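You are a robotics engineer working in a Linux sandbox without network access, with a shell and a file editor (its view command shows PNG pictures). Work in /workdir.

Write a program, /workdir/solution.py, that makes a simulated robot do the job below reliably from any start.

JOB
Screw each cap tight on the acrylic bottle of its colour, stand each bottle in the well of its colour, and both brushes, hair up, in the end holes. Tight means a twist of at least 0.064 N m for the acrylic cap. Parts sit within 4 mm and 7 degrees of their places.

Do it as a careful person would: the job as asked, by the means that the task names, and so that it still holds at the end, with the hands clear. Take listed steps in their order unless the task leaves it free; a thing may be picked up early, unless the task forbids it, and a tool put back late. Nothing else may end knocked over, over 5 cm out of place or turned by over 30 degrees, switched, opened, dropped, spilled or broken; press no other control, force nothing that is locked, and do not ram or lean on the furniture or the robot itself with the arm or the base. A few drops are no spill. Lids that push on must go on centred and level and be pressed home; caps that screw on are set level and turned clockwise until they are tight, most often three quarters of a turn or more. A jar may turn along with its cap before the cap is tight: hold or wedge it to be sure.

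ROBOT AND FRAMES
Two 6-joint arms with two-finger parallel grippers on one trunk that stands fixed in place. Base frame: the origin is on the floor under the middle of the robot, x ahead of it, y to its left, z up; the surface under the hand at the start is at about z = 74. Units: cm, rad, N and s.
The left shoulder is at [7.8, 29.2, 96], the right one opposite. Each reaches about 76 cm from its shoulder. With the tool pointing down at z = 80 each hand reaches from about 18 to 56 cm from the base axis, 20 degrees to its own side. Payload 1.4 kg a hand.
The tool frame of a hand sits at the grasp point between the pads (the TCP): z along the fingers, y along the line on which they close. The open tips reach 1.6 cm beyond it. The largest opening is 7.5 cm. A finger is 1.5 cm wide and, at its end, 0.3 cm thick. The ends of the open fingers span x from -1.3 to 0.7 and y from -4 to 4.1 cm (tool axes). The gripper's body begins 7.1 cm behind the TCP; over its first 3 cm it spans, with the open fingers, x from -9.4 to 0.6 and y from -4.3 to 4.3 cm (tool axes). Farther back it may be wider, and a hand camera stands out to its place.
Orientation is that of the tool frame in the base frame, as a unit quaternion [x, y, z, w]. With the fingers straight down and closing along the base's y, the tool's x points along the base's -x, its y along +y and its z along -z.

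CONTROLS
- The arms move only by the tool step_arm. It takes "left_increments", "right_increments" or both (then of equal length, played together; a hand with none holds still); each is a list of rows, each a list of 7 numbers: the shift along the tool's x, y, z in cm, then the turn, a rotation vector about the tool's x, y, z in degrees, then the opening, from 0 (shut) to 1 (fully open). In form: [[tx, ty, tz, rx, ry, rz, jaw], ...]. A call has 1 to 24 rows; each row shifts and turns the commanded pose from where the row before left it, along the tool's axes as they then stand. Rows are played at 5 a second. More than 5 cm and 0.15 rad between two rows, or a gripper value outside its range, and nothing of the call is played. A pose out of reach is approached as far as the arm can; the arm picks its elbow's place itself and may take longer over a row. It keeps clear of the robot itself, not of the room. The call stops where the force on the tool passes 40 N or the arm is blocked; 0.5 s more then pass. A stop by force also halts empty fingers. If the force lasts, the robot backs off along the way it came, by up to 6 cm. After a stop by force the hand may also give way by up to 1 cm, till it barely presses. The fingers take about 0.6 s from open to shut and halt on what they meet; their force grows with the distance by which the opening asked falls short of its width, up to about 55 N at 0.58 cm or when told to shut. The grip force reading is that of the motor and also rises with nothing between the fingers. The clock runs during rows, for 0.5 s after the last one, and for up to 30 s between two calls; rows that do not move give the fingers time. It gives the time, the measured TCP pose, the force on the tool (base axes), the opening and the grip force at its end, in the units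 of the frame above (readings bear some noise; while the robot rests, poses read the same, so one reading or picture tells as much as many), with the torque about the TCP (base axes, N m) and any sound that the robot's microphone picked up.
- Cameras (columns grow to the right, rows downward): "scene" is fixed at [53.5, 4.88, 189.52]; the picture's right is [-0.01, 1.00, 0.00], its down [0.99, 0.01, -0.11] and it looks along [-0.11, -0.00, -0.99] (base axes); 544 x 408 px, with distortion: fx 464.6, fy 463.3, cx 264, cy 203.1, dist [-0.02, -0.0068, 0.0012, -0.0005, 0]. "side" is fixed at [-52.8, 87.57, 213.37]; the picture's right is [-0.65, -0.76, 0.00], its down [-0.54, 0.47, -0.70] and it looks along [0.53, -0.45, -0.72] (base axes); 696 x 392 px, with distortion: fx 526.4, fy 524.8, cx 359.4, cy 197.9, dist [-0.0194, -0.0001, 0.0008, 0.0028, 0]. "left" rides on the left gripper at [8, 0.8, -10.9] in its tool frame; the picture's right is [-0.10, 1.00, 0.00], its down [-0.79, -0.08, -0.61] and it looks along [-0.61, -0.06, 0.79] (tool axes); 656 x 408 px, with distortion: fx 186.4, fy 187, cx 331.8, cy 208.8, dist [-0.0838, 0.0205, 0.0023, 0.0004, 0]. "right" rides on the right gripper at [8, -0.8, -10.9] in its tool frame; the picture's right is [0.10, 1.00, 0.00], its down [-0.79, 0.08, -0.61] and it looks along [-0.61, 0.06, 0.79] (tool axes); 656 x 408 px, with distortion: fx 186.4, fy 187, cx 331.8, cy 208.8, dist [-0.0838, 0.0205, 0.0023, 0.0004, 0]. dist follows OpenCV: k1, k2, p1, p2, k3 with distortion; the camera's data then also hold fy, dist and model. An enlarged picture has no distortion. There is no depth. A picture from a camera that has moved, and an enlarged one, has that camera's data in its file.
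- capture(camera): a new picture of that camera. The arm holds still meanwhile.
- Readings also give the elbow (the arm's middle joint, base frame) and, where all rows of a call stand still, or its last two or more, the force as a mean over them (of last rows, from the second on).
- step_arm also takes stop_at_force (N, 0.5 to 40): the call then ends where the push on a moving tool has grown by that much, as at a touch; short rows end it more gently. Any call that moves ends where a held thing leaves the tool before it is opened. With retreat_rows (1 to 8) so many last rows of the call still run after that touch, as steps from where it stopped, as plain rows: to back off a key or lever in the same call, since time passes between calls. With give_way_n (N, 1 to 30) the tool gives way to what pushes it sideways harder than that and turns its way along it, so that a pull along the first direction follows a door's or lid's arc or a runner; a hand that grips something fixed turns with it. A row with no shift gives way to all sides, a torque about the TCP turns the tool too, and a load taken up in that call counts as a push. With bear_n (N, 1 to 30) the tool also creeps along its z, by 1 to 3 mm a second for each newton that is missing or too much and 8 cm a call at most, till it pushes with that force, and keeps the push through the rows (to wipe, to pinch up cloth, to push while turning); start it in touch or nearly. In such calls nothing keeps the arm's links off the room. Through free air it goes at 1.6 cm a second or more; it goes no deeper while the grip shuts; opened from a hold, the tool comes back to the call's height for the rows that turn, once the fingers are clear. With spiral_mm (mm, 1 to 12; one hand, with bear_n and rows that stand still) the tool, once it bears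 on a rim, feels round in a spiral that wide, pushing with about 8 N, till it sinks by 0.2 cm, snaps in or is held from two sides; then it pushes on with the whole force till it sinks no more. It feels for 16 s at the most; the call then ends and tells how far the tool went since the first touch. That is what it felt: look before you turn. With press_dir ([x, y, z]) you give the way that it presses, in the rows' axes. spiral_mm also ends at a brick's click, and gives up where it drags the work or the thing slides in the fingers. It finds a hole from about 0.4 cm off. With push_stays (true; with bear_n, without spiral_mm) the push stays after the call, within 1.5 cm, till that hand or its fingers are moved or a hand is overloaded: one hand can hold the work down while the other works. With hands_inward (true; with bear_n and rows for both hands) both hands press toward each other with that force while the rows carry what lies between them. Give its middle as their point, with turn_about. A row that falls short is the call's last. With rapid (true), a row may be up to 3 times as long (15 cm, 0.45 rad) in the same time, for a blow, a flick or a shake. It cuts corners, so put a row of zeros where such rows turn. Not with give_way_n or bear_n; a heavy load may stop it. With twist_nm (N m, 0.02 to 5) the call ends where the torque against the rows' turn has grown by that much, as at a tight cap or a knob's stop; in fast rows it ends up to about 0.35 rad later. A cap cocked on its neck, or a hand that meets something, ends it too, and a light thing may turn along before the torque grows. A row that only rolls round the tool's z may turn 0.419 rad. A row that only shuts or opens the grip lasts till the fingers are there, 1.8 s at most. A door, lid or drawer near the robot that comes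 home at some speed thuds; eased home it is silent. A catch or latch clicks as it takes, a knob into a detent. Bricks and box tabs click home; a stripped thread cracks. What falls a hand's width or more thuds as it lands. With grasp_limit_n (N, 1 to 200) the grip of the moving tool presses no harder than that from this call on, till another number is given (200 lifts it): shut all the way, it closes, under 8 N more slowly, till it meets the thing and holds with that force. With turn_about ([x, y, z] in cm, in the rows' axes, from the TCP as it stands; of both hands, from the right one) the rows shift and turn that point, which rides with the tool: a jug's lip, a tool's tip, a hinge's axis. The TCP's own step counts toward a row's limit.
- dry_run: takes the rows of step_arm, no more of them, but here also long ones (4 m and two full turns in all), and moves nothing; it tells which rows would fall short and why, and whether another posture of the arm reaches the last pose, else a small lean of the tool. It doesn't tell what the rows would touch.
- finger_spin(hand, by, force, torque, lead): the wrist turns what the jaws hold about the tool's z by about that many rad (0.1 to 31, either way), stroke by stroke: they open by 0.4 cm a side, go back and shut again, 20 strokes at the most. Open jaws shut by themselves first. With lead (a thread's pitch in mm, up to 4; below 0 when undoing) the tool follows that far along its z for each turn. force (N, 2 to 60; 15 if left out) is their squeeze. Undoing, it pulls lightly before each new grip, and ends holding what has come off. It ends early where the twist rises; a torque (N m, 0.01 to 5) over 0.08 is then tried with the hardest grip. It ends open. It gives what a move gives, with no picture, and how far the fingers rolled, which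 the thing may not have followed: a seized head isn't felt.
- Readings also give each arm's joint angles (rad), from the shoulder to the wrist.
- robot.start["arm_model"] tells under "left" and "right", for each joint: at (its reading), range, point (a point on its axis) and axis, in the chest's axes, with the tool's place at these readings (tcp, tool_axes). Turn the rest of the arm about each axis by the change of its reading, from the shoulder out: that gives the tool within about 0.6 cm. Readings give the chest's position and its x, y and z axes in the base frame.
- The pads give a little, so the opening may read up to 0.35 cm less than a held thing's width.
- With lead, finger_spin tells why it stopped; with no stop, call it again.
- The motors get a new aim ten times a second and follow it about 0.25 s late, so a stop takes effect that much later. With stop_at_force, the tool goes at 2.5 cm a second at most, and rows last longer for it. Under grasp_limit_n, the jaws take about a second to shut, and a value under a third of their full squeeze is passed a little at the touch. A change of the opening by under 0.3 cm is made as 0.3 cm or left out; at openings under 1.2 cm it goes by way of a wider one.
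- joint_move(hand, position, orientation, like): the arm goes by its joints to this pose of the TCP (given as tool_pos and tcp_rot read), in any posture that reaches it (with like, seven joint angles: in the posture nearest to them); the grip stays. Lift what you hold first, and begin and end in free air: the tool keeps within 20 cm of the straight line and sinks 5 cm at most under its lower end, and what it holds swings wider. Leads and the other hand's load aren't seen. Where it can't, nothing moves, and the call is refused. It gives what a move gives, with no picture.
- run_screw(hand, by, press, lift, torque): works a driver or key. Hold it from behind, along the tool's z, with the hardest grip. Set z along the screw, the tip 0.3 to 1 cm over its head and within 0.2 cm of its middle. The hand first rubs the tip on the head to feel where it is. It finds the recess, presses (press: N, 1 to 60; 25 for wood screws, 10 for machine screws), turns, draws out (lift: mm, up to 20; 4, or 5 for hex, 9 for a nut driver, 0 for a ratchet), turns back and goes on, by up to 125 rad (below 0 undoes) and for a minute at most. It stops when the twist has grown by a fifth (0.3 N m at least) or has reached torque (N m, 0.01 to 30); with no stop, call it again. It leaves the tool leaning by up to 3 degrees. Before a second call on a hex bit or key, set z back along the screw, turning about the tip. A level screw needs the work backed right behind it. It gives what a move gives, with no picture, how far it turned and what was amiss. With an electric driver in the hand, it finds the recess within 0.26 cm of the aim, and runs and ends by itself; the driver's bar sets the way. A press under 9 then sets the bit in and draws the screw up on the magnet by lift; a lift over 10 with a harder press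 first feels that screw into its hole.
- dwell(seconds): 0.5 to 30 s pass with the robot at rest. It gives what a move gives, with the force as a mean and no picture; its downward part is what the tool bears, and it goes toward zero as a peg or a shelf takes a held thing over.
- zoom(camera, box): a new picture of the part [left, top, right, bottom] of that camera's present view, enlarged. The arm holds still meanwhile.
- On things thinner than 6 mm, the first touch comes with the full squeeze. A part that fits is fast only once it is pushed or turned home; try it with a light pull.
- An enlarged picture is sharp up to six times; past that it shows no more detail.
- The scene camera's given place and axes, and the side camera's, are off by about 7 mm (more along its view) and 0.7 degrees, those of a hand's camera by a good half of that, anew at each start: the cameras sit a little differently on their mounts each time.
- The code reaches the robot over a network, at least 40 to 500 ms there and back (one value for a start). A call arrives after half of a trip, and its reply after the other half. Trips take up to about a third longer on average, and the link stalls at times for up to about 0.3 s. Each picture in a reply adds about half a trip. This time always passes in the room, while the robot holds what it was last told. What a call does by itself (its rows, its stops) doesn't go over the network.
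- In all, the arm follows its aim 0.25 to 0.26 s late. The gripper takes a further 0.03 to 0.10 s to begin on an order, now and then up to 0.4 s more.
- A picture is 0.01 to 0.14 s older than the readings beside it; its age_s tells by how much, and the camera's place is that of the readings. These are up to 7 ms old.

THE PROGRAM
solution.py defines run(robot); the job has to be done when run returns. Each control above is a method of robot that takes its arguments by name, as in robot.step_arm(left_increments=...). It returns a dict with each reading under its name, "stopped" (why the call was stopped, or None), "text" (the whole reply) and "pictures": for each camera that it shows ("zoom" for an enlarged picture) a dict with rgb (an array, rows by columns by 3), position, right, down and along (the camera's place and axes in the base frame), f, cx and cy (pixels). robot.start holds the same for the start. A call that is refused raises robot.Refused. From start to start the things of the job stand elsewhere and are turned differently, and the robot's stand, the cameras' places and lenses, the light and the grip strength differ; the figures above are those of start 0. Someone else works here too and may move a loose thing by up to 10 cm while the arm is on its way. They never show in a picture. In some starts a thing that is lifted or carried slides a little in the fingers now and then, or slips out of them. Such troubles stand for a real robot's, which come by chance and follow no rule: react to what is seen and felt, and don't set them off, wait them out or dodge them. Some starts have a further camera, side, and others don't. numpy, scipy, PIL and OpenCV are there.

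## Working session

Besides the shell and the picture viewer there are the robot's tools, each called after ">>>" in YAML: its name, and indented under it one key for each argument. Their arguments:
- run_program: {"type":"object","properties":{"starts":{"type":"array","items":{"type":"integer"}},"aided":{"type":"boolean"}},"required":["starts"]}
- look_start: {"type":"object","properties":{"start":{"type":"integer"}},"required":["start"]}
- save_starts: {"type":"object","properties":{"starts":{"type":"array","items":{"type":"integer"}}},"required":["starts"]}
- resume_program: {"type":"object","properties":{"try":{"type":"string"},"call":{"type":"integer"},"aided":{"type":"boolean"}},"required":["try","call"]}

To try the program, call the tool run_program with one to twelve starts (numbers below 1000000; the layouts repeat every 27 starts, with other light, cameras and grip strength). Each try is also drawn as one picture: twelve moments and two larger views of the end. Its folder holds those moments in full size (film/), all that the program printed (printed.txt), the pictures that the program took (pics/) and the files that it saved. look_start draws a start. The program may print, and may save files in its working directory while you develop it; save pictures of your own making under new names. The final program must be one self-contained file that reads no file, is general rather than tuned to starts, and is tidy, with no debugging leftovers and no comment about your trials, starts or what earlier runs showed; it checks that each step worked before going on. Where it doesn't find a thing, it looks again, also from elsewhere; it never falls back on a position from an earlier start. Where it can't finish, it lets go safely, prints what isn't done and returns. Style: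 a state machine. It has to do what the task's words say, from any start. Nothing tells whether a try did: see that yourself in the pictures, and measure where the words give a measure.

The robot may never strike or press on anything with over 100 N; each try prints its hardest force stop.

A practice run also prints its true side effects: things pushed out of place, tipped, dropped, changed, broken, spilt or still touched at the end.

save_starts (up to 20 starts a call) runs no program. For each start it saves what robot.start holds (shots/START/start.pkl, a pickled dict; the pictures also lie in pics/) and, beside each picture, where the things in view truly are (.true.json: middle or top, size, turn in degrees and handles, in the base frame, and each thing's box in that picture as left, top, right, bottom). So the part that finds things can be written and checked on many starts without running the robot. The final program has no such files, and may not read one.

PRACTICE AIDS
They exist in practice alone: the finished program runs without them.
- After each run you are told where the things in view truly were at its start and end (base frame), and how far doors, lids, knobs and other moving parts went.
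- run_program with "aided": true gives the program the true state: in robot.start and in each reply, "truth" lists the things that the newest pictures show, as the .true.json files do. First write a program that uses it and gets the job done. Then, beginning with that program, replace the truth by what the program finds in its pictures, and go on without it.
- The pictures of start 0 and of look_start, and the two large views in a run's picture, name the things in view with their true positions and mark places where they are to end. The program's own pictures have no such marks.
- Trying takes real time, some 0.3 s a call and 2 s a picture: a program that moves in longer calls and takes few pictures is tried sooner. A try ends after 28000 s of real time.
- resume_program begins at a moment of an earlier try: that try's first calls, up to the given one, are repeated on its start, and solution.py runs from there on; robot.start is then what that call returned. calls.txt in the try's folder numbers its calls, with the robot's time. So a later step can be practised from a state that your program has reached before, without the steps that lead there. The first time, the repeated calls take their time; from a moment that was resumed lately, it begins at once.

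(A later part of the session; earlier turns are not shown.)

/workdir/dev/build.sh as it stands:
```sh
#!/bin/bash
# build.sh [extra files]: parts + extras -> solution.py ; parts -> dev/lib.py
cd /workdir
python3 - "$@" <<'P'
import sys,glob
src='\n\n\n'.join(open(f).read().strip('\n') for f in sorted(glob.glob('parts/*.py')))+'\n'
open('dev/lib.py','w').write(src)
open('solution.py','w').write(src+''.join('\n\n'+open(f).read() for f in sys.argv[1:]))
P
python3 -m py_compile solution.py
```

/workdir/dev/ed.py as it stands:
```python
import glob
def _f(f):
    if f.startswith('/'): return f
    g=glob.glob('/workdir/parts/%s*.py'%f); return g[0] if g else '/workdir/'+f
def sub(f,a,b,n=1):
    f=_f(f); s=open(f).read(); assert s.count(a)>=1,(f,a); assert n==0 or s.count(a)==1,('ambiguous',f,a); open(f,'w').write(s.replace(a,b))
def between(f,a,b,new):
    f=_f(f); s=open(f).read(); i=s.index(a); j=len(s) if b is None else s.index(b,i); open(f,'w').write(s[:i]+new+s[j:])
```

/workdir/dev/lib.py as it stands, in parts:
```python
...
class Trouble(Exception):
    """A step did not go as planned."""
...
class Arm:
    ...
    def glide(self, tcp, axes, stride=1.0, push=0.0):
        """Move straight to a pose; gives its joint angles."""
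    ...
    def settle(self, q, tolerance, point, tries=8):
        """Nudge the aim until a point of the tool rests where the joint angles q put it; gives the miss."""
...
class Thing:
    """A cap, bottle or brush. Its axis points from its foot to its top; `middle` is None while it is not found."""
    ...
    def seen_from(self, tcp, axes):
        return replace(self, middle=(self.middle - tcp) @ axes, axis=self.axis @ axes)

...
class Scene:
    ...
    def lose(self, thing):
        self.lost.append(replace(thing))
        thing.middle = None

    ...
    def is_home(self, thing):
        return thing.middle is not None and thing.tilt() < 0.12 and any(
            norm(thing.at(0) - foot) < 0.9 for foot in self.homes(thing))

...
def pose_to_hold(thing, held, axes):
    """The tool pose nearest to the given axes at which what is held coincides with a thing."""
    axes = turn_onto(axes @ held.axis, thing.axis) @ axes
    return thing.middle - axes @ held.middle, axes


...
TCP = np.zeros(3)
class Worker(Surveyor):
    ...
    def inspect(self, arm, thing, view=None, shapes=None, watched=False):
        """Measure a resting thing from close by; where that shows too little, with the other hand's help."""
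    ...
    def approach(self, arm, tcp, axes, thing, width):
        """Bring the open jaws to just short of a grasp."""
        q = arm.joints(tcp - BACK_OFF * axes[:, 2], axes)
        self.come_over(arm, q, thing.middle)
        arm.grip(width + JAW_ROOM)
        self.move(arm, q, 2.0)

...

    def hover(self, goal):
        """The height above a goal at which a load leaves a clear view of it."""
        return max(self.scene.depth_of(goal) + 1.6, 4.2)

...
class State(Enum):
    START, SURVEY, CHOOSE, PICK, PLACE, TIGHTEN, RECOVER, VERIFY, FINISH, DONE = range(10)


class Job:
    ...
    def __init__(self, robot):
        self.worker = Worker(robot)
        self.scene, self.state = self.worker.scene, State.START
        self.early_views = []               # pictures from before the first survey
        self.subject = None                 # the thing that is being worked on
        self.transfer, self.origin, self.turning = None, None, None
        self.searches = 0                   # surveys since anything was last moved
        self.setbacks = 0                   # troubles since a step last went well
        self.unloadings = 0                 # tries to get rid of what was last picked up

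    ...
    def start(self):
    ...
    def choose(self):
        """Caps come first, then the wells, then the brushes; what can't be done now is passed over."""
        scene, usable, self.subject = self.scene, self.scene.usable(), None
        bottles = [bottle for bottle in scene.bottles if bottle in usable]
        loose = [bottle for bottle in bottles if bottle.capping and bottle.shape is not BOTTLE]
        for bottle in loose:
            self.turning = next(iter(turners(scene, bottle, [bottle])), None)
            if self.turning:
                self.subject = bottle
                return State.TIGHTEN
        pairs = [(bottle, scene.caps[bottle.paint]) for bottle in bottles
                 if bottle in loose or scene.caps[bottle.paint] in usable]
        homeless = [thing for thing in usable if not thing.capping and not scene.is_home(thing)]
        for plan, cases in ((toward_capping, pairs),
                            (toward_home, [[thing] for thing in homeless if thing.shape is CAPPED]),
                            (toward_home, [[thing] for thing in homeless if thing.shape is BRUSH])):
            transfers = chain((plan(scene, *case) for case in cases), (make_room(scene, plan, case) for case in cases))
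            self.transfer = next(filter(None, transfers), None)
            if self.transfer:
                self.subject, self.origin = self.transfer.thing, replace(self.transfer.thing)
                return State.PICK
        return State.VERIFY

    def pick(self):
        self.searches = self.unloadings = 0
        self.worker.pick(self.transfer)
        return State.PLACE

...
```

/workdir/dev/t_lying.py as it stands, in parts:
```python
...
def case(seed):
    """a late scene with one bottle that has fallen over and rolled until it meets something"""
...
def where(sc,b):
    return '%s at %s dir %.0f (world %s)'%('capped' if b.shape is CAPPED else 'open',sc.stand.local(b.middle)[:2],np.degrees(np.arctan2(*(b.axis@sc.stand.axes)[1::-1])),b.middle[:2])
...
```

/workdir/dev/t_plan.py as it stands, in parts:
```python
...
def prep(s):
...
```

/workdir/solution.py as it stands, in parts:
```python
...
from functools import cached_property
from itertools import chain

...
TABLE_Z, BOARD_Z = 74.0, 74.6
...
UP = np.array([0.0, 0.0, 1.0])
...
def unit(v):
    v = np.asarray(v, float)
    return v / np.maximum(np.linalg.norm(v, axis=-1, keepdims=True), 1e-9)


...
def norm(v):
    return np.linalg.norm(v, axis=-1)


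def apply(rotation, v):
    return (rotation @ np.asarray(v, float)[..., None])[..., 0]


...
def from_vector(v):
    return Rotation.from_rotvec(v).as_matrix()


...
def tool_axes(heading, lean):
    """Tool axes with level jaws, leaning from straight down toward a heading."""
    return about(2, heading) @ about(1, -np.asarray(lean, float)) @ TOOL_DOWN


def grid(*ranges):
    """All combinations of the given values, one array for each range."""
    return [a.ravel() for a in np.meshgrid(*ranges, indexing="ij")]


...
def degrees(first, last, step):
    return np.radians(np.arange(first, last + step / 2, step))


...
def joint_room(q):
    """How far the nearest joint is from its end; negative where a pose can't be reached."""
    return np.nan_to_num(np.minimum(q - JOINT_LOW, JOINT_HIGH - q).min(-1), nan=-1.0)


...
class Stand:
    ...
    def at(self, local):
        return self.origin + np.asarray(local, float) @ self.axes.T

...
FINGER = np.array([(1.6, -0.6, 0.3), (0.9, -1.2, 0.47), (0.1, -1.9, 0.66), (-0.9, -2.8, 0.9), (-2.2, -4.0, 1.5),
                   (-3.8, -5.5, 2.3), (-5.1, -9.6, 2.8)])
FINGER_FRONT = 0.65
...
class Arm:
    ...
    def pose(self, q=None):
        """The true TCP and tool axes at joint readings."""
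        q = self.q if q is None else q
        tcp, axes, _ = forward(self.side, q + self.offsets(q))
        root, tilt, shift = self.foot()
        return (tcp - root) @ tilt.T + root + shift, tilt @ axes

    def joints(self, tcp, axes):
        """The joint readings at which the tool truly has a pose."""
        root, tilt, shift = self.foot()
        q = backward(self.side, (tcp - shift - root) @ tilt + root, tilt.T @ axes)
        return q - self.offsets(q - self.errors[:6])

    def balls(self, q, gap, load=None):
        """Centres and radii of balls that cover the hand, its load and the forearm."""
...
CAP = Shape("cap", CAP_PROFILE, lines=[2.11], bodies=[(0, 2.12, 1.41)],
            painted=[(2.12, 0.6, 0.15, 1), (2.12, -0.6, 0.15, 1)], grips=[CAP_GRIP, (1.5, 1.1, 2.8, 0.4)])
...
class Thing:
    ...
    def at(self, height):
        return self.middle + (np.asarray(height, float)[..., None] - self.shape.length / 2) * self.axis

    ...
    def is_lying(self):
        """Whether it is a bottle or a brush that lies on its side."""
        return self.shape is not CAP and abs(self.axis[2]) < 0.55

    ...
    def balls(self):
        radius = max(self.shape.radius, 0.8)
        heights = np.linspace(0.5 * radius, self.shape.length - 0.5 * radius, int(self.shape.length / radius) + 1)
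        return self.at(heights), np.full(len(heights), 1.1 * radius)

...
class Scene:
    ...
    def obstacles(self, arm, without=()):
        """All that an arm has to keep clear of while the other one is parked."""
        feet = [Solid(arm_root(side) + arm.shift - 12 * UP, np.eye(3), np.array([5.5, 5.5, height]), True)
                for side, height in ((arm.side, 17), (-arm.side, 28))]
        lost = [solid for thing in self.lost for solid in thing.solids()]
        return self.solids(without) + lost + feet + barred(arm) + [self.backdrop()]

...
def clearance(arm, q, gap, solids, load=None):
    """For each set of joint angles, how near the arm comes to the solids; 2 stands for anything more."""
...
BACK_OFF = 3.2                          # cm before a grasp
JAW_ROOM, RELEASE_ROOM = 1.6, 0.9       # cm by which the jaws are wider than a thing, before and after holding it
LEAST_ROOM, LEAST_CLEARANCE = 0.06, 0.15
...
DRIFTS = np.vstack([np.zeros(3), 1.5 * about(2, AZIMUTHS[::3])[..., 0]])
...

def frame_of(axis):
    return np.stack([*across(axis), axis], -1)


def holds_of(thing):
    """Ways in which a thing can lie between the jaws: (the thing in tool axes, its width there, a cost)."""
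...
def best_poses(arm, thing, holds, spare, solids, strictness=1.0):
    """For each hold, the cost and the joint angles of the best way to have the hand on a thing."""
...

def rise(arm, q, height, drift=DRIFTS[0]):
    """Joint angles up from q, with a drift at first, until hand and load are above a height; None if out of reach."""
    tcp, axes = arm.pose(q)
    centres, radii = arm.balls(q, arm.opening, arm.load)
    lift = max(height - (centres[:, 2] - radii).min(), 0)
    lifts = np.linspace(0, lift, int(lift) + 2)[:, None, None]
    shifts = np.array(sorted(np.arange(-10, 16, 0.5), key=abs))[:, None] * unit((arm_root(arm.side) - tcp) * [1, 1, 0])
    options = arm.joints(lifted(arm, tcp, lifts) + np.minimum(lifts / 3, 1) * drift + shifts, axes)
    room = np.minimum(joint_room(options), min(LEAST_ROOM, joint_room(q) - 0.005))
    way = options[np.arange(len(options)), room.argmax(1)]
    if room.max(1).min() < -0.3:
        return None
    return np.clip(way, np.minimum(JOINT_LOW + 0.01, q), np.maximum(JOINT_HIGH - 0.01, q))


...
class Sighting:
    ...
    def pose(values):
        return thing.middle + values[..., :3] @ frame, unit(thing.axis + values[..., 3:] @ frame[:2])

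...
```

```bash
cd /workdir && awk '{n[NR]=$4; t[NR]=$2} END{for(i=1;i<NR-9;i++){ok=1; for(k=0;k<9;k++) if(n[i+k]!="zoom") ok=0; if(ok && n[i-1]!="zoom") printf "%d(%.0f) ", i,t[i]}; print ""}' runs/039_start493/calls.txt; cat parts/80_finding*
```

```text
48(116) 1147(1935) 1286(2220) 1334(2309) 1384(2409) 
# ----------------------------------------------------------------- finding


def locate_camera(scene, view, spread, rng):
    """Correct a view's camera pose by the stand and the board; gives the number of edge points that agree."""
    points, tangents = scene.landmarks(view.place)
    near = (view.depth_of(points) > 3) & np.all(np.abs(view.project(points) / view.size - 0.5) < 0.7, 1)
    points, tangents, spread = points[near], tangents[near], np.repeat(spread, 3)

    def outline(correction, view):
        turn = from_vector(correction[..., :3])
        return (points - view.place - correction[..., None, 3:]) @ turn + view.place, tangents @ turn, near[near]

    if len(points) < 20:
        return 0
    guess = search_outline([view], outline, np.zeros(6), spread, rng, 1500)
    fit = max((fit_outline([view], outline, guess + np.append(np.zeros(3), slip), 1.5 * spread, prior=np.zeros(6))
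               for slip in (scene.stand.slips() if spread[3] > 0.6 else np.zeros((1, 3)))), key=Fit.share)
    if fit.share() < 0.78 or fit.count() < 20:
        return 0
    view.axes, view.place = from_vector(fit.values[:3]) @ view.axes, view.place + fit.values[3:]
    view.covariance = fit.covariance
    return fit.count()


def fit_stand(stand, view, solids, spread, rng):
    """The stand where a view with a known camera shows it, or None."""
    points, tangents = stand.edges(view.place)
    clear = in_sight(points, view.place, solids + stand.solids())

    def outline(pose, _):
        turn = inverse(about(2, pose[..., 3]))
        return (points - stand.origin) @ turn + stand.origin + pose[..., None, :3], tangents @ turn, clear

    spread = np.array([spread, spread, 0.1 if spread < 0.6 else 0.001, 0.05 * spread])
    guess = search_outline([view], outline, np.zeros(4), spread, rng, 1000)
    fit = max((fit_outline([view], outline, guess + np.append(slip, 0), spread)
               for slip in (stand.slips() if spread[0] > 0.6 else np.zeros((1, 3)))), key=Fit.share)
    x, y, z = stand.origin + fit.values[:3]
    return Stand(x, y, stand.yaw + fit.values[3], z) if fit.share() > 0.55 and fit.count() > 24 else None


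def fit_leaflet(scene, view):
    """The space of the leaflet, with a margin, if a view shows its pale face plainly against the table; else None."""
    def paleness(yaw, inset):
        foot = np.stack(grid(inset, np.linspace(-0.97, 0.97, 20) * LEAFLET_HALF, 0), 1)
        sides = np.stack(grid(0, [inset - LEAFLET_HALF, LEAFLET_HALF - inset], [1, 2, 4, 6]), 1)
        pixels = view.project(feet[:, None] + np.vstack([foot, sides @ about(1, LEAFLET_LEAN).T]) @ about(2, yaw).T)
        return np.where(view.shows(pixels), sample(view.tint, pixels)[..., 1], np.nan)

    feet = scene.on_board(BOARD_HALF[0] + np.arange(1, 18, 0.3), np.arange(-24, 24, 0.6), TABLE_Z)
    yaws = scene.stand.yaw + degrees(-24, 24, 1)
    steps = np.array([np.nan_to_num(paleness(yaw, 0.5) - paleness(yaw, -0.5)).clip(-0.25, 0.25).mean(1)
                      for yaw in yaws])
    turn, place = np.unravel_index(steps.argmax(), steps.shape)
    if steps.max() < 0.13:
        return None
    return leaning_wall(feet[place] - 0.6 * about(2, yaws[turn])[:, 0], yaws[turn], LEAFLET_HALF + 1.8)


@dataclass
class Sighting:
    """A thing fitted to pictures."""
    thing: Thing
    fit: Fit
    tint: np.ndarray                    # of its coloured parts
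    painted: float                      # the share of these parts that has this tint
    strain: float                       # how far it is from where it was expected, in squared spreads

    def fits(self):
        return self.fit.share() > 0.66 and self.fit.count() > 20

    def is_sure(self):
        """A cap that doesn't show its coloured top has to fit all the better."""
        share = self.fit.share()
        return self.fits() and (share > 0.8 if self.thing.is_overturned() else self.painted > min(0.7, 1.45 - share))

    def is_proof(self):
        """Whether it is enough to place a thing that was missing."""
        return self.is_sure() and self.fit.share() > 0.7 and self.fit.count() > 60

    def bears_out(self):
        """Whether it agrees with what was expected, if only faintly, as it does in a shadow."""
        return self.fit.share() > 0.55 and self.fit.count() > 20 and self.painted > 0.6 and self.strain < 4

    def is_screened(self):
        """Whether too little of it is in sight to tell anything."""
        return self.fit.shown.sum() < 28

    def is_absent(self):
        return not self.is_screened() and self.fit.share() < 0.5 and self.painted < 0.45

    def merit(self):
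        evidence = self.fit.share() + 0.4 * self.painted + 0.03 * np.log(self.fit.count() + 1)
        return evidence - 0.008 * min(self.strain, 20)


def likeness(tints, tint=None):
    """From 0 to 1, how plainly tints show a colour, or the colour of a given tint."""
    return np.clip((norm(tints) - 0.2) / 0.2, 0, 1) * (tint is None or unit(tints) @ unit(tint) > 0.9)


def label_shifts(thing, view):
    """For a bottle's outline, shifts from its foot to the plainer edge of the label, where that is white."""
    points = thing.shape.outline(thing.middle, thing.axis, view.place)[0]
    height = (points - thing.at(0)) @ thing.axis
    out, (low, high) = unit(points - thing.at(height)), LABEL_HEIGHTS
    pixels = view.project(thing.at([[high - 0.4], [high + 0.4]]) + thing.shape.radius * out)
    (label, shoulder), (bright, dark) = sample(view.tint, pixels), sample(view.softened, pixels)
    white = (norm(label - WHITE) < 0.22) & (norm(label - shoulder) > 0.15) & ((bright - dark).max(1) > 1.0)
    chosen = white & view.shows(pixels[0]) & (height < 0.35) & (dot(out, unit(view.place - points)) > 0.15)
    return (thing.at(low) + thing.shape.radius * out - points) * chosen[:, None] * (thing.shape.name == "bottle")


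def fit_thing(thing, views, solids, spread, rng=None, side=None, slack=0.001):
    """Fit a thing to views. The spread is that of its two shifts sideways, of the one along it, and of its tilts."""
    side = across(thing.axis)[0] if side is None else side
    frame, spread = np.array([side, np.cross(thing.axis, side), thing.axis]), np.array(spread)

    def pose(values):
        return thing.middle + values[..., :3] @ frame, unit(thing.axis + values[..., 3:] @ frame[:2])

    def outline(values, view):
        points, tangents, usable = thing.shape.outline(*pose(values), view.place)
        return points + shifts[view], tangents, usable & clear[view]

    shifts = {view: label_shifts(thing, view) for view in views}
    clear = {view: in_sight(thing.shape.outline(thing.middle, thing.axis, view.place)[0], view.place, solids + [thing])
             for view in views}
    guess = np.zeros(5) if rng is None else search_outline(views, outline, np.zeros(5), spread, rng, 750)
    fit = fit_outline(views, outline, guess, spread, (6, 4, 3, 2.5), np.zeros(5),
                      np.multiply(slack, [view.scale_at(thing.middle) for view in views]))
    middle, axis = pose(fit.values)
    tints = [np.zeros((1, 2))]
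    for view in views:
        points, facing = thing.shape.paint_points(middle, axis, view.place)
        pixels = view.project(points)
        tints.append(sample(view.tint, pixels)[facing & view.shows(pixels) & in_sight(points, view.place, solids)])
    tints = np.vstack(tints)
    tint = np.median(tints, axis=0)
    return Sighting(replace(thing, middle=middle, axis=axis), fit, tint, likeness(tints, tint).mean(),
                    np.sum((fit.values / spread) ** 2))


def resting_spread(thing, shift):
    """The spread for fitting a thing that rests on something and may be off by about a shift."""
    may_lean = thing.shape is CAP and shift > 0.5
    if abs(thing.axis[2]) > 0.995 and not may_lean:
        return shift, shift, 0.08, 0.008, 0.008
    if abs(thing.axis[2]) < 0.1:
        return shift, 0.15, shift, 0.03 + 1.5 * shift / thing.shape.length, 0.03
    return shift, shift, 0.25, 0.15, 0.15


def showing(views, point, most=7):
    """The views that show a point largest."""
    views = [view for view in views if view.shows(view.project(point), 6) and view.depth_of(point) > 3]
    views = sorted(views, key=lambda view: -view.scale_at(point))[:most]
    return [view for view in views if view.scale_at(point) > 0.45 * views[0].scale_at(point)]


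def fit_resting(thing, views, solids, shift, rng):
    """Fit a thing that rests on something, leaving out the worst views where several others agree."""
    first = fit_thing(thing, views, solids, resting_spread(thing, shift), rng, slack=0.15)
    good = [view for view, agrees in zip(views, first.fit.matched > 0.6 * first.fit.shown + 4) if agrees]
    if max(2, 0.4 * len(views)) <= len(good) < len(views):
        return fit_thing(first.thing, good, solids, resting_spread(thing, 0.2), slack=0.15)
    return first


def raised(scene, spots, height):
    return spots * [1, 1, 0] + np.outer(scene.support(spots) + height, UP)


def cap_poses(scene, shape, point, dropped):
    """Sets of middles and axes for a cap near a point: upright, askew on the board's rim, and as a fall leaves it."""
    spots = point + np.stack(grid(*[np.arange(-3, 4) * 0.4] * 2, 0), 1)
    outward = unit([-scene.inside_board(point + step) for step in np.eye(3)] + scene.inside_board(point))
    yield [(middle, UP) for middle in raised(scene, spots, shape.length / 2)]
    for slope in (0.25, 0.45):
        yield [(spot * [1, 1, 0] + (BOARD_Z + 0.95) * UP, unit(UP + slope * outward))
               for spot in spots[np.abs(scene.inside_board(spots)) < 1.6]]
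    if dropped:
        yield [(middle, -UP) for middle in raised(scene, spots, shape.length / 2)]
        for azimuths in np.array_split(about(2, AZIMUTHS)[..., 0], 2):
            yield [(middle, axis) for middle in raised(scene, spots, shape.radius) for axis in azimuths]


def long_poses(scene, shape, point, dropped):
    """The same for a bottle or a brush with a part near a point: on end, lying, and with one end on something."""
    if point[2] > BOARD_Z + 4:
        for spots in np.array_split(point + np.stack(grid(*[np.arange(-3, 4) * 0.25] * 2, 0), 1), 3):
            yield [(middle, UP) for middle in raised(scene, spots, shape.length / 2)]
            yield [(middle, -UP) for middle in raised(scene, spots, shape.length / 2) if dropped]
        return
    azimuths = about(2, degrees(0, 358, 2 if shape is BRUSH else 10))[..., 0]
    flat = [(0, 0), (REST_HEIGHT, 0)] if shape is BRUSH else [(0, 0)]
    sloping = [(abs(rise) / 2, rise / shape.length) for rise in (-5.5, -4, -2.3, 2.3, 4, 5.5) if dropped]
    coloured = np.array([1, 3, 5, 7, 9, 11, 13, 18.6] if shape is BRUSH else [0.4, 1, 3.5, 6.5, 7.2, 8])
    for ways in (flat, sloping):
        for offsets in np.array_split(shape.length / 2 - coloured, 3):
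            yield [pose for lift, slope in ways for axes in [np.sqrt(1 - slope ** 2) * azimuths + slope * UP]
                   for offset in offsets
                   for pose in zip(raised(scene, point + offset * axes, shape.radius + lift), axes)]


def likeliest(shape, poses, views, tint):
    """The one of some poses that suits the edges and a tint in the views best: its merit, and the thing."""
    merits = outline_merit(views, lambda trials, view: shape.outline(trials[:, 0], trials[:, 1], view.place), poses)
    for view in views:
        points, facing = shape.paint_points(poses[:, 0], poses[:, 1], view.place)
        pixels = view.project(points)
        shown = facing & view.shows(pixels)
        painted = (dot(shown, likeness(sample(view.tint, pixels), tint)) + 0.4) / (shown.sum(1) + 1)
        merits += 0.4 / len(views) * painted
    return merits.max(), Thing(shape, None, *poses[merits.argmax()])


def slid_along(scene, sighting, views, rng):
    """Sightings of a lying thing at the likeliest places along its line, either way round."""
    line = scene.settled(sighting.thing)
    for way in (1, -1):
        poses = np.array([(middle, way * line.axis) for middle in line.at(np.arange(0, line.shape.length, 0.2))])
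        slid = likeliest(line.shape, poses, views, sighting.tint)[1]
        for shift, chance in ((0.15, None), (0.35, rng)):
            yield fit_resting(slid, showing(views, slid.middle) or views, scene.solids(), shift, chance)


def best_sighting(scene, shapes, point, views, rng, dropped):
    """The thing that explains best what the views show at a point, or None."""
    views = showing(views, point)
    guesses = [likeliest(shape, np.array(poses), views, None) for shape in shapes if views
               for poses in (cap_poses if shape is CAP else long_poses)(scene, shape, point, dropped) if poses]
    guesses.sort(key=lambda guess: -guess[0])
    count, margin = (6, 0.25) if dropped else (4, 0.12)
    fits = (fit_resting(thing, views, scene.solids(), 0.35, rng)
            for merit, thing in guesses[:count] if merit > max(0.28, guesses[0][0] - margin))
    sightings = [sighting for sighting in fits if scene.bears(sighting.thing)]
    for _ in range(2):
        best = max(sightings, key=Sighting.merit, default=None)
        if best and best.thing.is_lying():
            sightings += [sighting for sighting in slid_along(scene, best, views, rng) if scene.bears(sighting.thing)]
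    return max(filter(Sighting.is_proof, sightings), key=Sighting.merit, default=None)


def vivid_spots(scene, views, height):
    """Points at a height above the board where the views agree on a colour that nothing known explains."""
    xs, ys = np.arange(-22, 27.1, 0.3), np.arange(-58, 58.1, 0.3)
    points = scene.on_board(xs, ys, BOARD_Z + height)
    votes, count = np.zeros(len(points)), 0.6
    known = [solid.centre + cube(0, 1) * (solid.half + 0.2) @ solid.axes.T
             for solid in scene.solids() if solid.half.max() < 30 and solid not in scene.rests]
    for view in views:
        mask = np.zeros(view.rgb.shape[:2], np.float32)
        for corners in known:
            if view.depth_of(corners).min() > 1:
                cv2.fillConvexPoly(mask, cv2.convexHull(view.project(corners).astype(np.int32)), 1)
        pixels = view.project(points)
        shown = view.shows(pixels) & (sample(mask, pixels) < 0.5)
        votes, count = votes + shown * likeness(sample(view.tint, pixels)), count + shown
    chart = cv2.GaussianBlur((votes / count).reshape(len(xs), len(ys)), (0, 0), 1.5 if height < 4 else 3.0)
    peaks = np.flatnonzero((chart == cv2.dilate(chart, np.ones((11, 11)))) & (chart > 0.36))
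    spots, merits = points[peaks], chart.ravel()[peaks]
    return spots[np.argsort(-merits - (scene.inside_board(spots) > -2))][:40]


def paint_of(scene, tint):
    """The well whose mark has a tint, or None."""
    cosines = scene.hues @ unit(tint)
    return int(cosines.argmax()) if cosines.max() > 0.85 and norm(tint) > 0.25 else None


def identify(scene, sighting):
    """The missing thing that a sighting shows, or None."""
    seen, paint = sighting.thing, paint_of(scene, sighting.tint)
    kind = {BRUSH: scene.brushes, CAP: scene.caps}.get(seen.shape, scene.bottles)
    missing = [thing for thing in scene.missing() if thing in kind]
    if seen.shape is BRUSH:
        return missing[0] if missing and norm(sighting.tint) > 0.3 else None
    if seen.is_overturned() and len(missing) == 1:
        return missing[0]
    return next((thing for thing in missing if thing.paint == paint), None)


def refit(scene, thing, views, rng=None, screens=()):
    """The best sighting of a known thing at its place, in any shape that it may have; None if no view shows it."""
    views = showing(views, thing.middle)
    return max((fit_resting(scene.settled(thing).shaped(shape), views, scene.solids([thing]) + list(screens), 0.25, rng)
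                for shape in thing.looks() if views), key=Sighting.merit, default=None)


def review(scene, views, rng):
    """Check the known things against the views; those that are gone become missing."""
    for thing in scene.things():
        sighting = thing.middle is not None and refit(scene, thing, views, rng)
        if sighting and sighting.is_sure():
            thing.update(sighting.thing)
        elif sighting and sighting.is_absent():
            thing.middle = None


def search(scene, views, rng, dropped):
    """Look for the missing things, maybe also as a fall leaves them; gives the vivid spots that stay unexplained."""
    for thing in scene.missing():
        for foot in scene.homes(thing):
            if scene.room_at(foot + 7.5 * UP) > 0:
                sighting = refit(scene, thing.put(foot), views, rng)
                if thing.middle is None and sighting and sighting.is_proof() and identify(scene, sighting) is thing:
                    thing.update(sighting.thing)
    spots = []
    for height, kinds in ((7.2, BOTTLES), (1.8, BOTTLES + [CAP, BRUSH])):
        for point in vivid_spots(scene, views, height):
            shapes = [shape for shape in kinds if any(shape in thing.looks() for thing in scene.missing())]
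            if scene.room_at(point) > 0.5:
                sighting = best_sighting(scene, shapes, point, views, rng, dropped)
                thing = sighting and scene.room_at(sighting.thing.middle) > 0.3 and identify(scene, sighting)
                if thing:
                    thing.update(scene.settled(sighting.thing))
                spots.append(point)
    return [point for point in spots if scene.room_at(point) > 1.5]
```

```bash
cd /workdir && cp -r parts /tmp/parts_039 && python3 - <<'P'
import sys; sys.path.insert(0,'dev')
from ed import *
sub('00','from itertools import chain','from itertools import chain, product')
sub('70','''def frame_of(axis):''','''@dataclass
class Pull:
    """One way to draw a lying bottle away from what it has rolled against, with a fingertip behind it."""
    arm: Arm
    thing: Thing
    width: float
    hook: np.ndarray                    # joint angles with the fingertip in place
    shift: np.ndarray
    cost: float


def frame_of(axis):''')
sub('70','''def rise(arm, q, height, drift=DRIFTS[0]):''','''def grasp_cost(scene, thing, pose):
    """The cost of the handiest grasp on a thing, were it in a pose."""
    return min(best_poses(arm, pose, holds_of(thing), JAW_ROOM, scene.obstacles(arm, [thing]))[0].min()
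               for arm in scene.arms)


def best_hook(scene, arm, bottle, height, shift):
    """The best pull by one arm that shifts the part of a lying bottle at a height along it."""
    slope, tilt, lean, turn = grid(degrees(0, 45, 9), degrees(-10, 30, 10), degrees(-60, 60, 15), [0, np.pi])
    way, radius = unit(shift), np.interp(height, *bottle.shape.profile.T)
    axes = from_vector(np.outer(tilt, np.cross(UP, way))) @ tool_axes(np.arctan2(*bottle.axis[1::-1]) + turn, lean)
    width = 2 * max(radius, CAP.radius)
    corner = np.stack([-FINGER_FRONT * np.sign(np.round(axes[:, 2, 0], 1)),
                       -(width + JAW_ROOM) / 2 * np.sign(axes[..., 1] @ way), np.full(len(axes), FINGER[0, 0])], 1)
    tcp = bottle.at(height) + (radius + 0.1) * (np.outer(np.sin(slope), UP) - np.outer(np.cos(slope), way))
    tcp, back = tcp - apply(axes, corner), BACK_OFF * axes[..., 2]
    q = arm.joints(tcp + np.array([0, 0, 0.5, 1, 1])[:, None, None] * shift - np.array([1, 0, 0, 0, 1])[:, None, None] * back, axes)
    room, clear = joint_room(q).min(0), np.zeros(len(axes))
    trial = room > LEAST_ROOM
    clear[trial] = np.minimum(clearance(arm, q[:, trial], width + JAW_ROOM, scene.obstacles(arm, [bottle])).min(0),
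                              50 * clearance(arm, q[:2, trial], width + JAW_ROOM, bottle.solids()).min(0))
    cost = 3 * np.maximum(0.3 - room, 0) + 4 * np.maximum(0.35 - clear, 0) + 2 * slope ** 2 + 0.3 * lean ** 2
    cost = np.where(clear > LEAST_CLEARANCE, cost, np.inf)
    return Pull(arm, bottle, width, q[1, cost.argmin()], shift, cost.min())


def next_pull(scene, bottle):
    """The best pull after which a lying bottle that the fingers can't get round can be grasped, or None."""
    if not bottle.is_lying() or np.isfinite(grasp_cost(scene, bottle, bottle)):
        return None
    length, pulls = bottle.shape.length, []
    solids = [solid for solid in scene.solids([bottle]) if solid.half.max() < 30]
    for height, distance in product((1.0, length - 0.8), (-4.2, -3.2, -2.4, 2.4, 3.2, 4.2)):
        shift = distance * unit(np.cross(bottle.axis, UP))
        ends = bottle.at([0, length]) + np.outer([length - height, height], shift) / length
        swung = replace(bottle, middle=ends.mean(0), axis=unit(ends[1] - ends[0]))
        if min(solid.distance(swung.balls()[0]).min() for solid in solids) > bottle.shape.radius - 0.1:
            pull = min((best_hook(scene, arm, bottle, height, shift) for arm in scene.arms), key=lambda pull: pull.cost)
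            if np.isfinite(pull.cost):
                pulls.append(replace(pull, cost=pull.cost + 0.5 * grasp_cost(scene, bottle, swung)))
    return min((pull for pull in pulls if np.isfinite(pull.cost)), key=lambda pull: pull.cost, default=None)


def rise(arm, q, height, drift=DRIFTS[0]):''')
P
dev/build.sh; cat > dev/t_pull.py <<'P'
import sys,time; sys.path.insert(0,'/workdir/dev')
from t_lying import *
def pdesc(p):
    tcp,ax=p.arm.pose(p.hook); b=p.thing; tips=[tcp+ax@[0,s*(p.width+JAW_ROOM)/2,1.6] for s in(-1,1)]; tip=min(tips,key=lambda t:t@p.shift)
    return '%s cost %.2f pull %.1f h %.1f tipz %.2f toolz %s'%(p.arm.name,p.cost,norm(p.shift),(tip-b.at(0))@b.axis,tip[2]-BOARD_Z,ax[:,2])
if __name__=='__main__':
  for s in map(int,sys.argv[1:]):
    sc,b=case(s); t0=time.time(); p=next_pull(sc,b)
    print(s,where(sc,b),'NONE g=%.1f'%grasp_cost(sc,b,b) if p is None else pdesc(p),'%.1fs'%(time.time()-t0),flush=True)
P
cat /tmp/ly0.txt /tmp/ly1.txt | grep NONE | cut -d' ' -f1 | tr '\n' ' ' > /tmp/bad.txt; python3 dev/t_pull.py $(cat /tmp/bad.txt); cp runs/039_start493/solution.py solution.py; md5sum solution.py
```

```text
3 capped at [ 4.98 -9.68] dir 90 (world [57.58 -6.68]) NONE g=inf 0.2s
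4 capped at [4.98 2.1 ] dir 91 (world [47.58 10.1 ]) left cost 1.60 pull 2.4 h 8.5 tipz 3.14 toolz [-0.14 -0.5  -0.85] 0.8s
7 capped at [5.25 7.76] dir -86 (world [52.85  5.76]) left cost 1.01 pull 3.2 h 9.6 tipz 2.76 toolz [ 0.18 -0.49 -0.85] 0.7s
10 open at [ 5.09 15.49] dir -87 (world [52.69 23.49]) left cost 0.61 pull 4.2 h 1.0 tipz 1.75 toolz [ 0.17  0.01 -0.98] 0.4s
12 open at [-4.99 -2.2 ] dir -89 (world [52.61  0.8 ]) left cost 2.84 pull 4.2 h 1.6 tipz 3.22 toolz [ 0.17 -0.26 -0.95] 0.7s
14 capped at [-5.19  3.49] dir 93 (world [47.41 -3.51]) right cost 2.14 pull 4.2 h 1.6 tipz 3.22 toolz [ 0.15  0.27 -0.95] 0.7s
21 capped at [  6.82 -12.89] dir -118 (world [ 49.42 -14.89]) right cost 0.26 pull 2.4 h 0.4 tipz 1.92 toolz [ 0.27  0.15 -0.95] 0.3s
23 capped at [ 5.   -0.11] dir 90 (world [ 47.6  -12.11]) right cost 1.61 pull 2.4 h 9.5 tipz 3.09 toolz [-0.12  0.71 -0.7 ] 0.6s
26 capped at [ 5.13 11.16] dir -96 (world [57.92 -9.63]) right cost 3.08 pull 2.4 h 8.5 tipz 3.12 toolz [ 0.2   0.54 -0.81] 0.2s
31 open at [ 6.77 -8.67] dir 64 (world [49.37 -0.67]) right cost 0.72 pull 2.4 h 8.6 tipz 2.55 toolz [ 0.36  0.38 -0.85] 0.6s
33 capped at [5.12 2.18] dir -96 (world [42.72 10.18]) left cost 0.94 pull 3.2 h 1.6 tipz 2.91 toolz [-0.2  -0.48 -0.85] 0.8s
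35 open at [ 3.78 19.24] dir -33 (world [56.38 27.24]) left cost 1.11 pull 4.2 h 1.6 tipz 2.07 toolz [ 0.42 -0.27 -0.87] 0.3s
38 open at [ -5.03 -13.5 ] dir -89 (world [ 52.57 -15.5 ]) right cost 1.18 pull 3.2 h 8.6 tipz 2.07 toolz [ 0.33 -0.25 -0.91] 1.0s
39 capped at [ 5.03 -1.82] dir -89 (world [62.63  1.18]) NONE g=inf 0.2s
45 capped at [-5.27  8.34] dir 94 (world [47.33  1.34]) left cost 0.32 pull 3.2 h 9.1 tipz 1.99 toolz [ 0.17  0.01 -0.98] 0.7s
46 open at [-5.02 -0.77] dir 89 (world [47.58  2.23]) right cost 0.53 pull 4.2 h 8.6 tipz 2.08 toolz [ 0.17  0.26 -0.95] 0.8s
50 capped at [ -4.98 -18.07] dir 89 (world [ 37.62 -30.07]) right cost 0.15 pull 4.2 h 1.0 tipz 1.75 toolz [-0.17  0.   -0.98] 1.0s
52 capped at [-5.14  6.99] dir -84 (world [37.46  9.99]) right cost 2.02 pull 2.4 h 8.4 tipz 2.98 toolz [ 0.3   0.29 -0.91] 0.8s
55 capped at [-5.32  4.44] dir 94 (world [42.28  7.44]) left cost 0.70 pull 2.4 h 9.1 tipz 2.22 toolz [-0.17 -0.01 -0.98] 0.5s
60 capped at [ 5.09 -6.47] dir 95 (world [42.69  1.53]) right cost 1.35 pull 4.2 h 1.6 tipz 3.01 toolz [-0.02  0.26 -0.97] 0.6s
61 capped at [  4.99 -10.95] dir 90 (world [ 52.59 -12.95]) NONE g=inf 0.3s
64 open at [7.98 6.08] dir -43 (world [55.58 14.08]) left cost 0.23 pull 2.4 h 1.6 tipz 1.92 toolz [ 0.19 -0.18 -0.97] 0.4s
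65 capped at [  5.03 -16.33] dir 93 (world [ 62.63 -18.33]) NONE g=inf 0.1s
66 capped at [5.11 7.81] dir 96 (world [62.71 10.81]) NONE g=inf 0.1s
69 capped at [ -5.26 -10.24] dir 94 (world [ 42.34 -17.24]) right cost 0.74 pull 4.2 h 9.7 tipz 2.60 toolz [-0.02  0.26 -0.97] 1.0s
73 open at [-5.23 15.25] dir -82 (world [47.37 18.25]) left cost 0.78 pull 2.4 h 1.6 tipz 1.92 toolz [-0.13 -0.28 -0.95] 0.8s
74 capped at [ 4.96 13.38] dir -91 (world [57.56 11.38]) NONE g=inf 0.2s
75 capped at [-5.06 -1.74] dir -86 (world [37.54 -3.74]) right cost 1.81 pull 2.4 h 8.4 tipz 2.98 toolz [ 0.15  0.27 -0.95] 0.7s
76 capped at [-17.18 -11.27] dir 1 (world [ 30.42 -13.27]) left cost 0.28 pull 4.2 h 1.0 tipz 1.75 toolz [ 0.   -0.17 -0.98] 0.7s
81 capped at [ 5.09 -8.27] dir -88 (world [52.69 -5.27]) NONE g=inf 0.5s
85 capped at [ 5.3 -5.2] dir 86 (world [47.9  2.8]) left cost 0.40 pull 2.4 h 8.5 tipz 2.54 toolz [-0.04 -0.5  -0.87] 0.6s
86 capped at [-5.04 -7.55] dir 91 (world [ 42.56 -14.55]) right cost 1.56 pull 3.2 h 8.4 tipz 2.99 toolz [ 0.   -0.26 -0.97] 0.7s
88 open at [ -5.13 -17.96] dir 113 (world [ 42.47 -19.96]) right cost 0.12 pull 3.2 h 1.0 tipz 1.75 toolz [-0.16 -0.07 -0.98] 0.9s
89 capped at [ -9.38 -11.2 ] dir 78 (world [43.22 -3.2 ]) left cost 0.31 pull 2.4 h 0.4 tipz 1.92 toolz [ 0.11 -0.29 -0.95] 0.6s
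92 capped at [ 6.37 12.82] dir -72 (world [63.97 10.82]) NONE g=inf 0.1s
94 open at [5.05 0.11] dir -93 (world [57.65 -1.89]) NONE g=inf 0.3s
100 capped at [5.12 4.01] dir 96 (world [57.72  7.01]) NONE g=inf 0.2s
104 capped at [  5.26 -18.46] dir -166 (world [ 47.86 -30.46]) right cost 0.16 pull 4.2 h 0.4 tipz 2.07 toolz [ 0.52 -0.03 -0.85] 0.4s
105 open at [ 5.  -7.5] dir -89 (world [47.6 -9.5]) right cost 2.33 pull 4.2 h 0.4 tipz 3.38 toolz [-0.    0.5  -0.87] 0.4s
107 open at [ -4.95 -18.94] dir -87 (world [ 29.5  -23.79]) right cost 1.57 pull 4.2 h 1.6 tipz 3.22 toolz [ 0.07 -0.41 -0.91] 0.6s
109 open at [-3.22 18.62] dir -179 (world [44.38 21.62]) NONE g=inf 0.4s
110 capped at [ 5.06 13.41] dir -89 (world [52.66 16.41]) left cost 1.55 pull 2.4 h 9.6 tipz 2.96 toolz [ 0.01 -0.5  -0.87] 0.4s
111 open at [-5.12 -5.06] dir 85 (world [47.48 -2.06]) right cost 2.33 pull 3.2 h 1.6 tipz 3.16 toolz [ 0.05  0.5  -0.87] 0.7s
115 open at [5.07 7.51] dir -94 (world [52.67  5.51]) NONE g=inf 0.5s
39ebbe8868dbb2aa201905a5ef0538a7  solution.py
```

```bash
cd /workdir && python3 - <<'P'
import sys; sys.path.insert(0,'dev')
from ed import *
between('70','def best_hook(','def rise(arm','''def best_hook(scene, arm, bottle, height, shift):
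    """The best pull by one arm that shifts a lying bottle at a height along it."""
    slope, tilt, lean, turn = grid(degrees(0, 45, 9), degrees(-10, 30, 10), degrees(-60, 60, 15), [0, np.pi])
    way, radius = unit(shift), np.interp(height, *bottle.shape.profile.T)
    axes = from_vector(np.outer(tilt, np.cross(UP, way))) @ tool_axes(np.arctan2(*bottle.axis[1::-1]) + turn, lean)
    width = 2 * max(radius, CAP.radius)
    sides = np.stack([-np.round(axes[:, 2, 0], 1), -axes[..., 1] @ way, axes[:, 2, 2] ** 2], 1)
    corners = np.sign(sides) * [FINGER_FRONT, (width + JAW_ROOM) / 2, FINGER[0, 0]]      # the lowest one of the rear tip
    grooves = bottle.at(height) + (radius + 0.1) * (np.outer(np.sin(slope), UP) - np.outer(np.cos(slope), way))
    tcp, back = grooves - apply(axes, corners), BACK_OFF * axes[..., 2]
    q = arm.joints(np.stack([tcp - back, tcp, tcp + shift / 2, tcp + shift, tcp + shift - back]), axes)
    room, clear = joint_room(q).min(0), np.zeros(len(axes))
    trial = (room > LEAST_ROOM) & (clearance(arm, q[:2], width + JAW_ROOM, bottle.solids()).min(0) > 0.02)
    clear[trial] = clearance(arm, q[:, trial], width + JAW_ROOM, scene.obstacles(arm, [bottle])).min(0)
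    cost = 3 * np.maximum(0.3 - room, 0) + 4 * np.maximum(0.35 - clear, 0) + 2 * slope ** 2 + 0.3 * lean ** 2
    cost = np.where(clear > LEAST_CLEARANCE, cost, np.inf)
    return Pull(arm, bottle, width, q[1, cost.argmin()], shift, cost.min())


def next_pull(scene, bottle):
    """For a lying bottle that the fingers can't get round, the best pull after which they can; else None."""
    if not bottle.is_lying() or np.isfinite(grasp_cost(scene, bottle, bottle)):
        return None
    length, pulls = bottle.shape.length, []
    solids = [solid for solid in scene.solids([bottle]) if solid.half.max() < 30]
    for height, distance in product((1.0, length - 0.8), (-4.2, -3.2, -2.4, 2.4, 3.2, 4.2)):
        shift = distance * unit(np.cross(bottle.axis, UP))
        ends = bottle.at([0, length]) + np.outer([length - height, height], shift) / length
        swung = replace(bottle, middle=ends.mean(0), axis=unit(ends[1] - ends[0]))
        if min(solid.distance(swung.balls()[0]).min() for solid in solids) > bottle.shape.radius - 0.1:
            pull = min((best_hook(scene, arm, bottle, height, shift) for arm in scene.arms), key=lambda pull: pull.cost)
            if np.isfinite(pull.cost):
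                pulls.append(replace(pull, cost=pull.cost + 0.5 * grasp_cost(scene, bottle, swung)))
    return min((pull for pull in pulls if np.isfinite(pull.cost)), key=lambda pull: pull.cost, default=None)


''')
sub('90','''    def hover(self, goal):''','''    def pull_clear(self, pull):
        """Reach behind a lying bottle and draw it into the open; where it rolls to has to be found anew."""
        arm, bottle = pull.arm, pull.thing
        tcp, axes = arm.pose(pull.hook)
        hooked = bottle.seen_from(tcp, axes)
        self.approach(arm, tcp, axes, bottle, pull.width)
        self.inspect(arm, bottle)
        tcp, axes = pose_to_hold(bottle, hooked, axes)
        if clearance(arm, arm.joints(tcp, axes), arm.gap, self.scene.obstacles(arm, [bottle])) < -0.3:
            raise Trouble(f"there is no room for a finger behind {bottle}")
        arm.settle(arm.glide(tcp - 0.5 * BACK_OFF * axes[:, 2], axes, 0.8), 0.09, TCP)
        self.scene.lose(bottle)
        for place in (tcp, tcp + pull.shift, tcp + pull.shift - BACK_OFF * axes[:, 2]):
            arm.glide(place, axes, 0.4)

    def hover(self, goal):''')
sub('95','START, SURVEY, CHOOSE, PICK, PLACE, TIGHTEN, RECOVER, VERIFY, FINISH, DONE = range(10)','START, SURVEY, CHOOSE, PULL, PICK, PLACE, TIGHTEN, RECOVER, VERIFY, FINISH, DONE = range(11)')
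sub('95','self.transfer, self.origin, self.turning = None, None, None','self.transfer, self.origin, self.turning, self.pulling = None, None, None, None')
sub('95','''        pairs = [(bottle, scene.caps[bottle.paint])''','''        for bottle in bottles:
            self.pulling = next_pull(scene, bottle)
            if self.pulling:
                self.subject = bottle
                return State.PULL
        pairs = [(bottle, scene.caps[bottle.paint])''')
sub('95','''        homeless = [thing for thing in usable if not thing.capping and not scene.is_home(thing)]
''','''        homeless = [thing for thing in usable if not thing.capping and not scene.is_home(thing)]
        homeless.sort(key=Thing.is_lying, reverse=True)         # full wells would hem in what lies beside them
''')
sub('95','''    def pick(self):''','''    def pull(self):
        self.searches = 0
        self.worker.pull_clear(self.pulling)
        self.subject.failures += 1
        return State.SURVEY

    def pick(self):''')
P
dev/build.sh; python3 dev/t_pull.py $(cat /tmp/bad.txt) 2>&1 | cut -c1-150 | awk '{print}' | grep -c NONE
cat > /tmp/t_init.py <<'P'
import sys; sys.path.insert(0,'/workdir/dev')
from t_plan import *
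for s in (0,6,10,14,16,18,21,22):
    sc=prep(s)
    for b in sc.bottles:
        if b.is_lying(): print(s,b,b.middle,round(grasp_cost(sc,b,b),2),next_pull(sc,b) is not None)
P
python3 /tmp/t_init.py
cat > solution.py <<'P'
import numpy as np
def run(robot):
    print(robot.start['text'][:1500])
    r=robot.dwell(seconds=1.0); print(r['left_finger_gap'],r['left_gripper_force'])
    robot.capture(camera='left'); robot.capture(camera='right')
    r=robot.step_arm(left_increments=[[0,0,0,0,0,0,0]]*3); print(r['left_finger_gap'],r['left_gripper_force'])
P
```

```text
10
0 the bottle of well 2 [39.6 49.9 75.7] 0.23 False
6 the bottle of well 4 [31.7 55.2 75.7] 0.22 False
10 the bottle of well 3 [ 41.  -38.5  75.7] 0.25 False
14 the bottle of well 5 [ 41.  -52.8  75.8] 0.2 False
16 the bottle of well 5 [ 51.1 -53.3  75.8] 0.36 False
18 the bottle of well 5 [ 37.3 -53.3  75.7] 0.23 False
21 the bottle of well 1 [32.5 45.4 75.8] 0.19 False
22 the bottle of well 2 [27.2 44.3 75.7] 0.24 False
```

>>> resume_program:
  try: "039_start490"
  call: 163
  aided: true

```text
start 490: the program ran to its end; ended at 293 s after 4 calls; force stops 0; side effects: acrylic green cap is still touched; picture: runs/040_start490/film.png
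truly, at the start (base frame, cm): acrylic bottle middle [26.4, -21.4, 79.0], turned 47.0 degrees; acrylic bottle middle [51.9, 17.5, 79.0], turned -150.0 degrees; acrylic bottle middle [27.0, -11.7, 79.0], turned -90.0 degrees; acrylic bottle middle [31.0, 33.4, 79.0], turned -74.0 degrees; acrylic bottle middle [51.4, 36.2, 79.0], turned -113.0 degrees; shader brush middle [26.0, 8.3, 76.3], turned -1.0 degrees; shader brush middle [30.8, 8.3, 76.3], turned -1.0 degrees; acrylic cap middle [55.0, 26.3, 75.5], turned -22.0 degrees; acrylic cap middle [20.5, -18.6, 75.4], turned -142.0 degrees; acrylic cap middle [30.6, 43.2, 75.6], turned 78.0 degrees; acrylic cap middle [35.5, -13.6, 75.6], turned 16.0 degrees; acrylic cap middle [21.0, 8.9, 75.5], turned -61.0 degrees; painting board middle [38.0, 8.0, 75.1], turned -90.0 degrees; paint stand middle [42.6, 8.0, 77.9], turned -90.0 degrees; paint stand leaflet middle [69.7, -1.3, 87.3], turned -99.0 degrees
truly, at the end (base frame, cm): acrylic bottle middle [26.4, -21.4, 79.0], turned 47.0 degrees; acrylic bottle middle [51.9, 17.5, 79.0], turned -150.0 degrees; acrylic bottle middle [27.0, -11.7, 79.0], turned -90.0 degrees; acrylic bottle middle [31.0, 33.4, 79.0], turned -75.0 degrees; acrylic bottle middle [46.1, 35.9, 79.0], turned 164.0 degrees; shader brush middle [26.0, 8.3, 76.3], turned -1.0 degrees; shader brush middle [30.8, 8.3, 76.3], turned -1.0 degrees; acrylic cap middle [55.0, 26.3, 75.5], turned -22.0 degrees; acrylic cap middle [20.5, -18.6, 75.4], turned -142.0 degrees; acrylic cap middle [30.6, 43.2, 75.6], turned 78.0 degrees; acrylic cap middle [35.5, -13.6, 75.6], turned 16.0 degrees; acrylic cap middle [46.1, 35.9, 84.0], turned -87.0 degrees; paint stand middle [42.6, 8.0, 77.9], turned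 -90.0 degrees; painting board middle [38.0, 8.0, 75.1], turned -90.0 degrees; paint stand leaflet middle [69.7, -1.3, 87.3], turned -99.0 degrees
t: 289.5
left_tool_pos: [46.37, 36.07, 85.56]
left_tcp_rot: [-0.004, 1.0, 0.016, 0.017]
left_ft_force: [-0.4, 0.3, 3.4]
left_mean force: [-2.19, 0.22, 3.02]
left_moment: [0.03, -0.04, 0.03]
left_finger_gap: 2.68
left_gripper_force: 24.8
left_joint angles: [-0.126, 0.735, 0.0, 1.309, 1.058, 1.599, -0.119]
left_elbow: [25.6, 32.52, 115.61]
right_tool_pos: [27.81, -53.3, 108.3]
right_tcp_rot: [-0.325, 0.816, -0.063, 0.474]
right_ft_force: [-0.9, 0.8, -0.7]
right_mean force: [0.04, 0.27, -0.2]
right_moment: [-0.04, 0.01, 0.03]
right_finger_gap: 7.5
right_gripper_force: 0.1
right_joint angles: [-1.187, -0.08, 0.0, 1.672, 1.342, 0.588, -1.834]
right_elbow: [6.0, -29.91, 122.29]
left joints allow a turn about the tool's z of: [1.92, -2.269]
chest position: [0.03, 0.0, 96.0]
chest axes: [[1.0, 0.0, 0.0], [0.0, 1.0, 0.0], [0.0, 0.0, 1.0]]
stopped in row 7 (left hand): the held thing left the tool; the commanded pose is now the measured one
2.68 24.0
2.68 24.5
```

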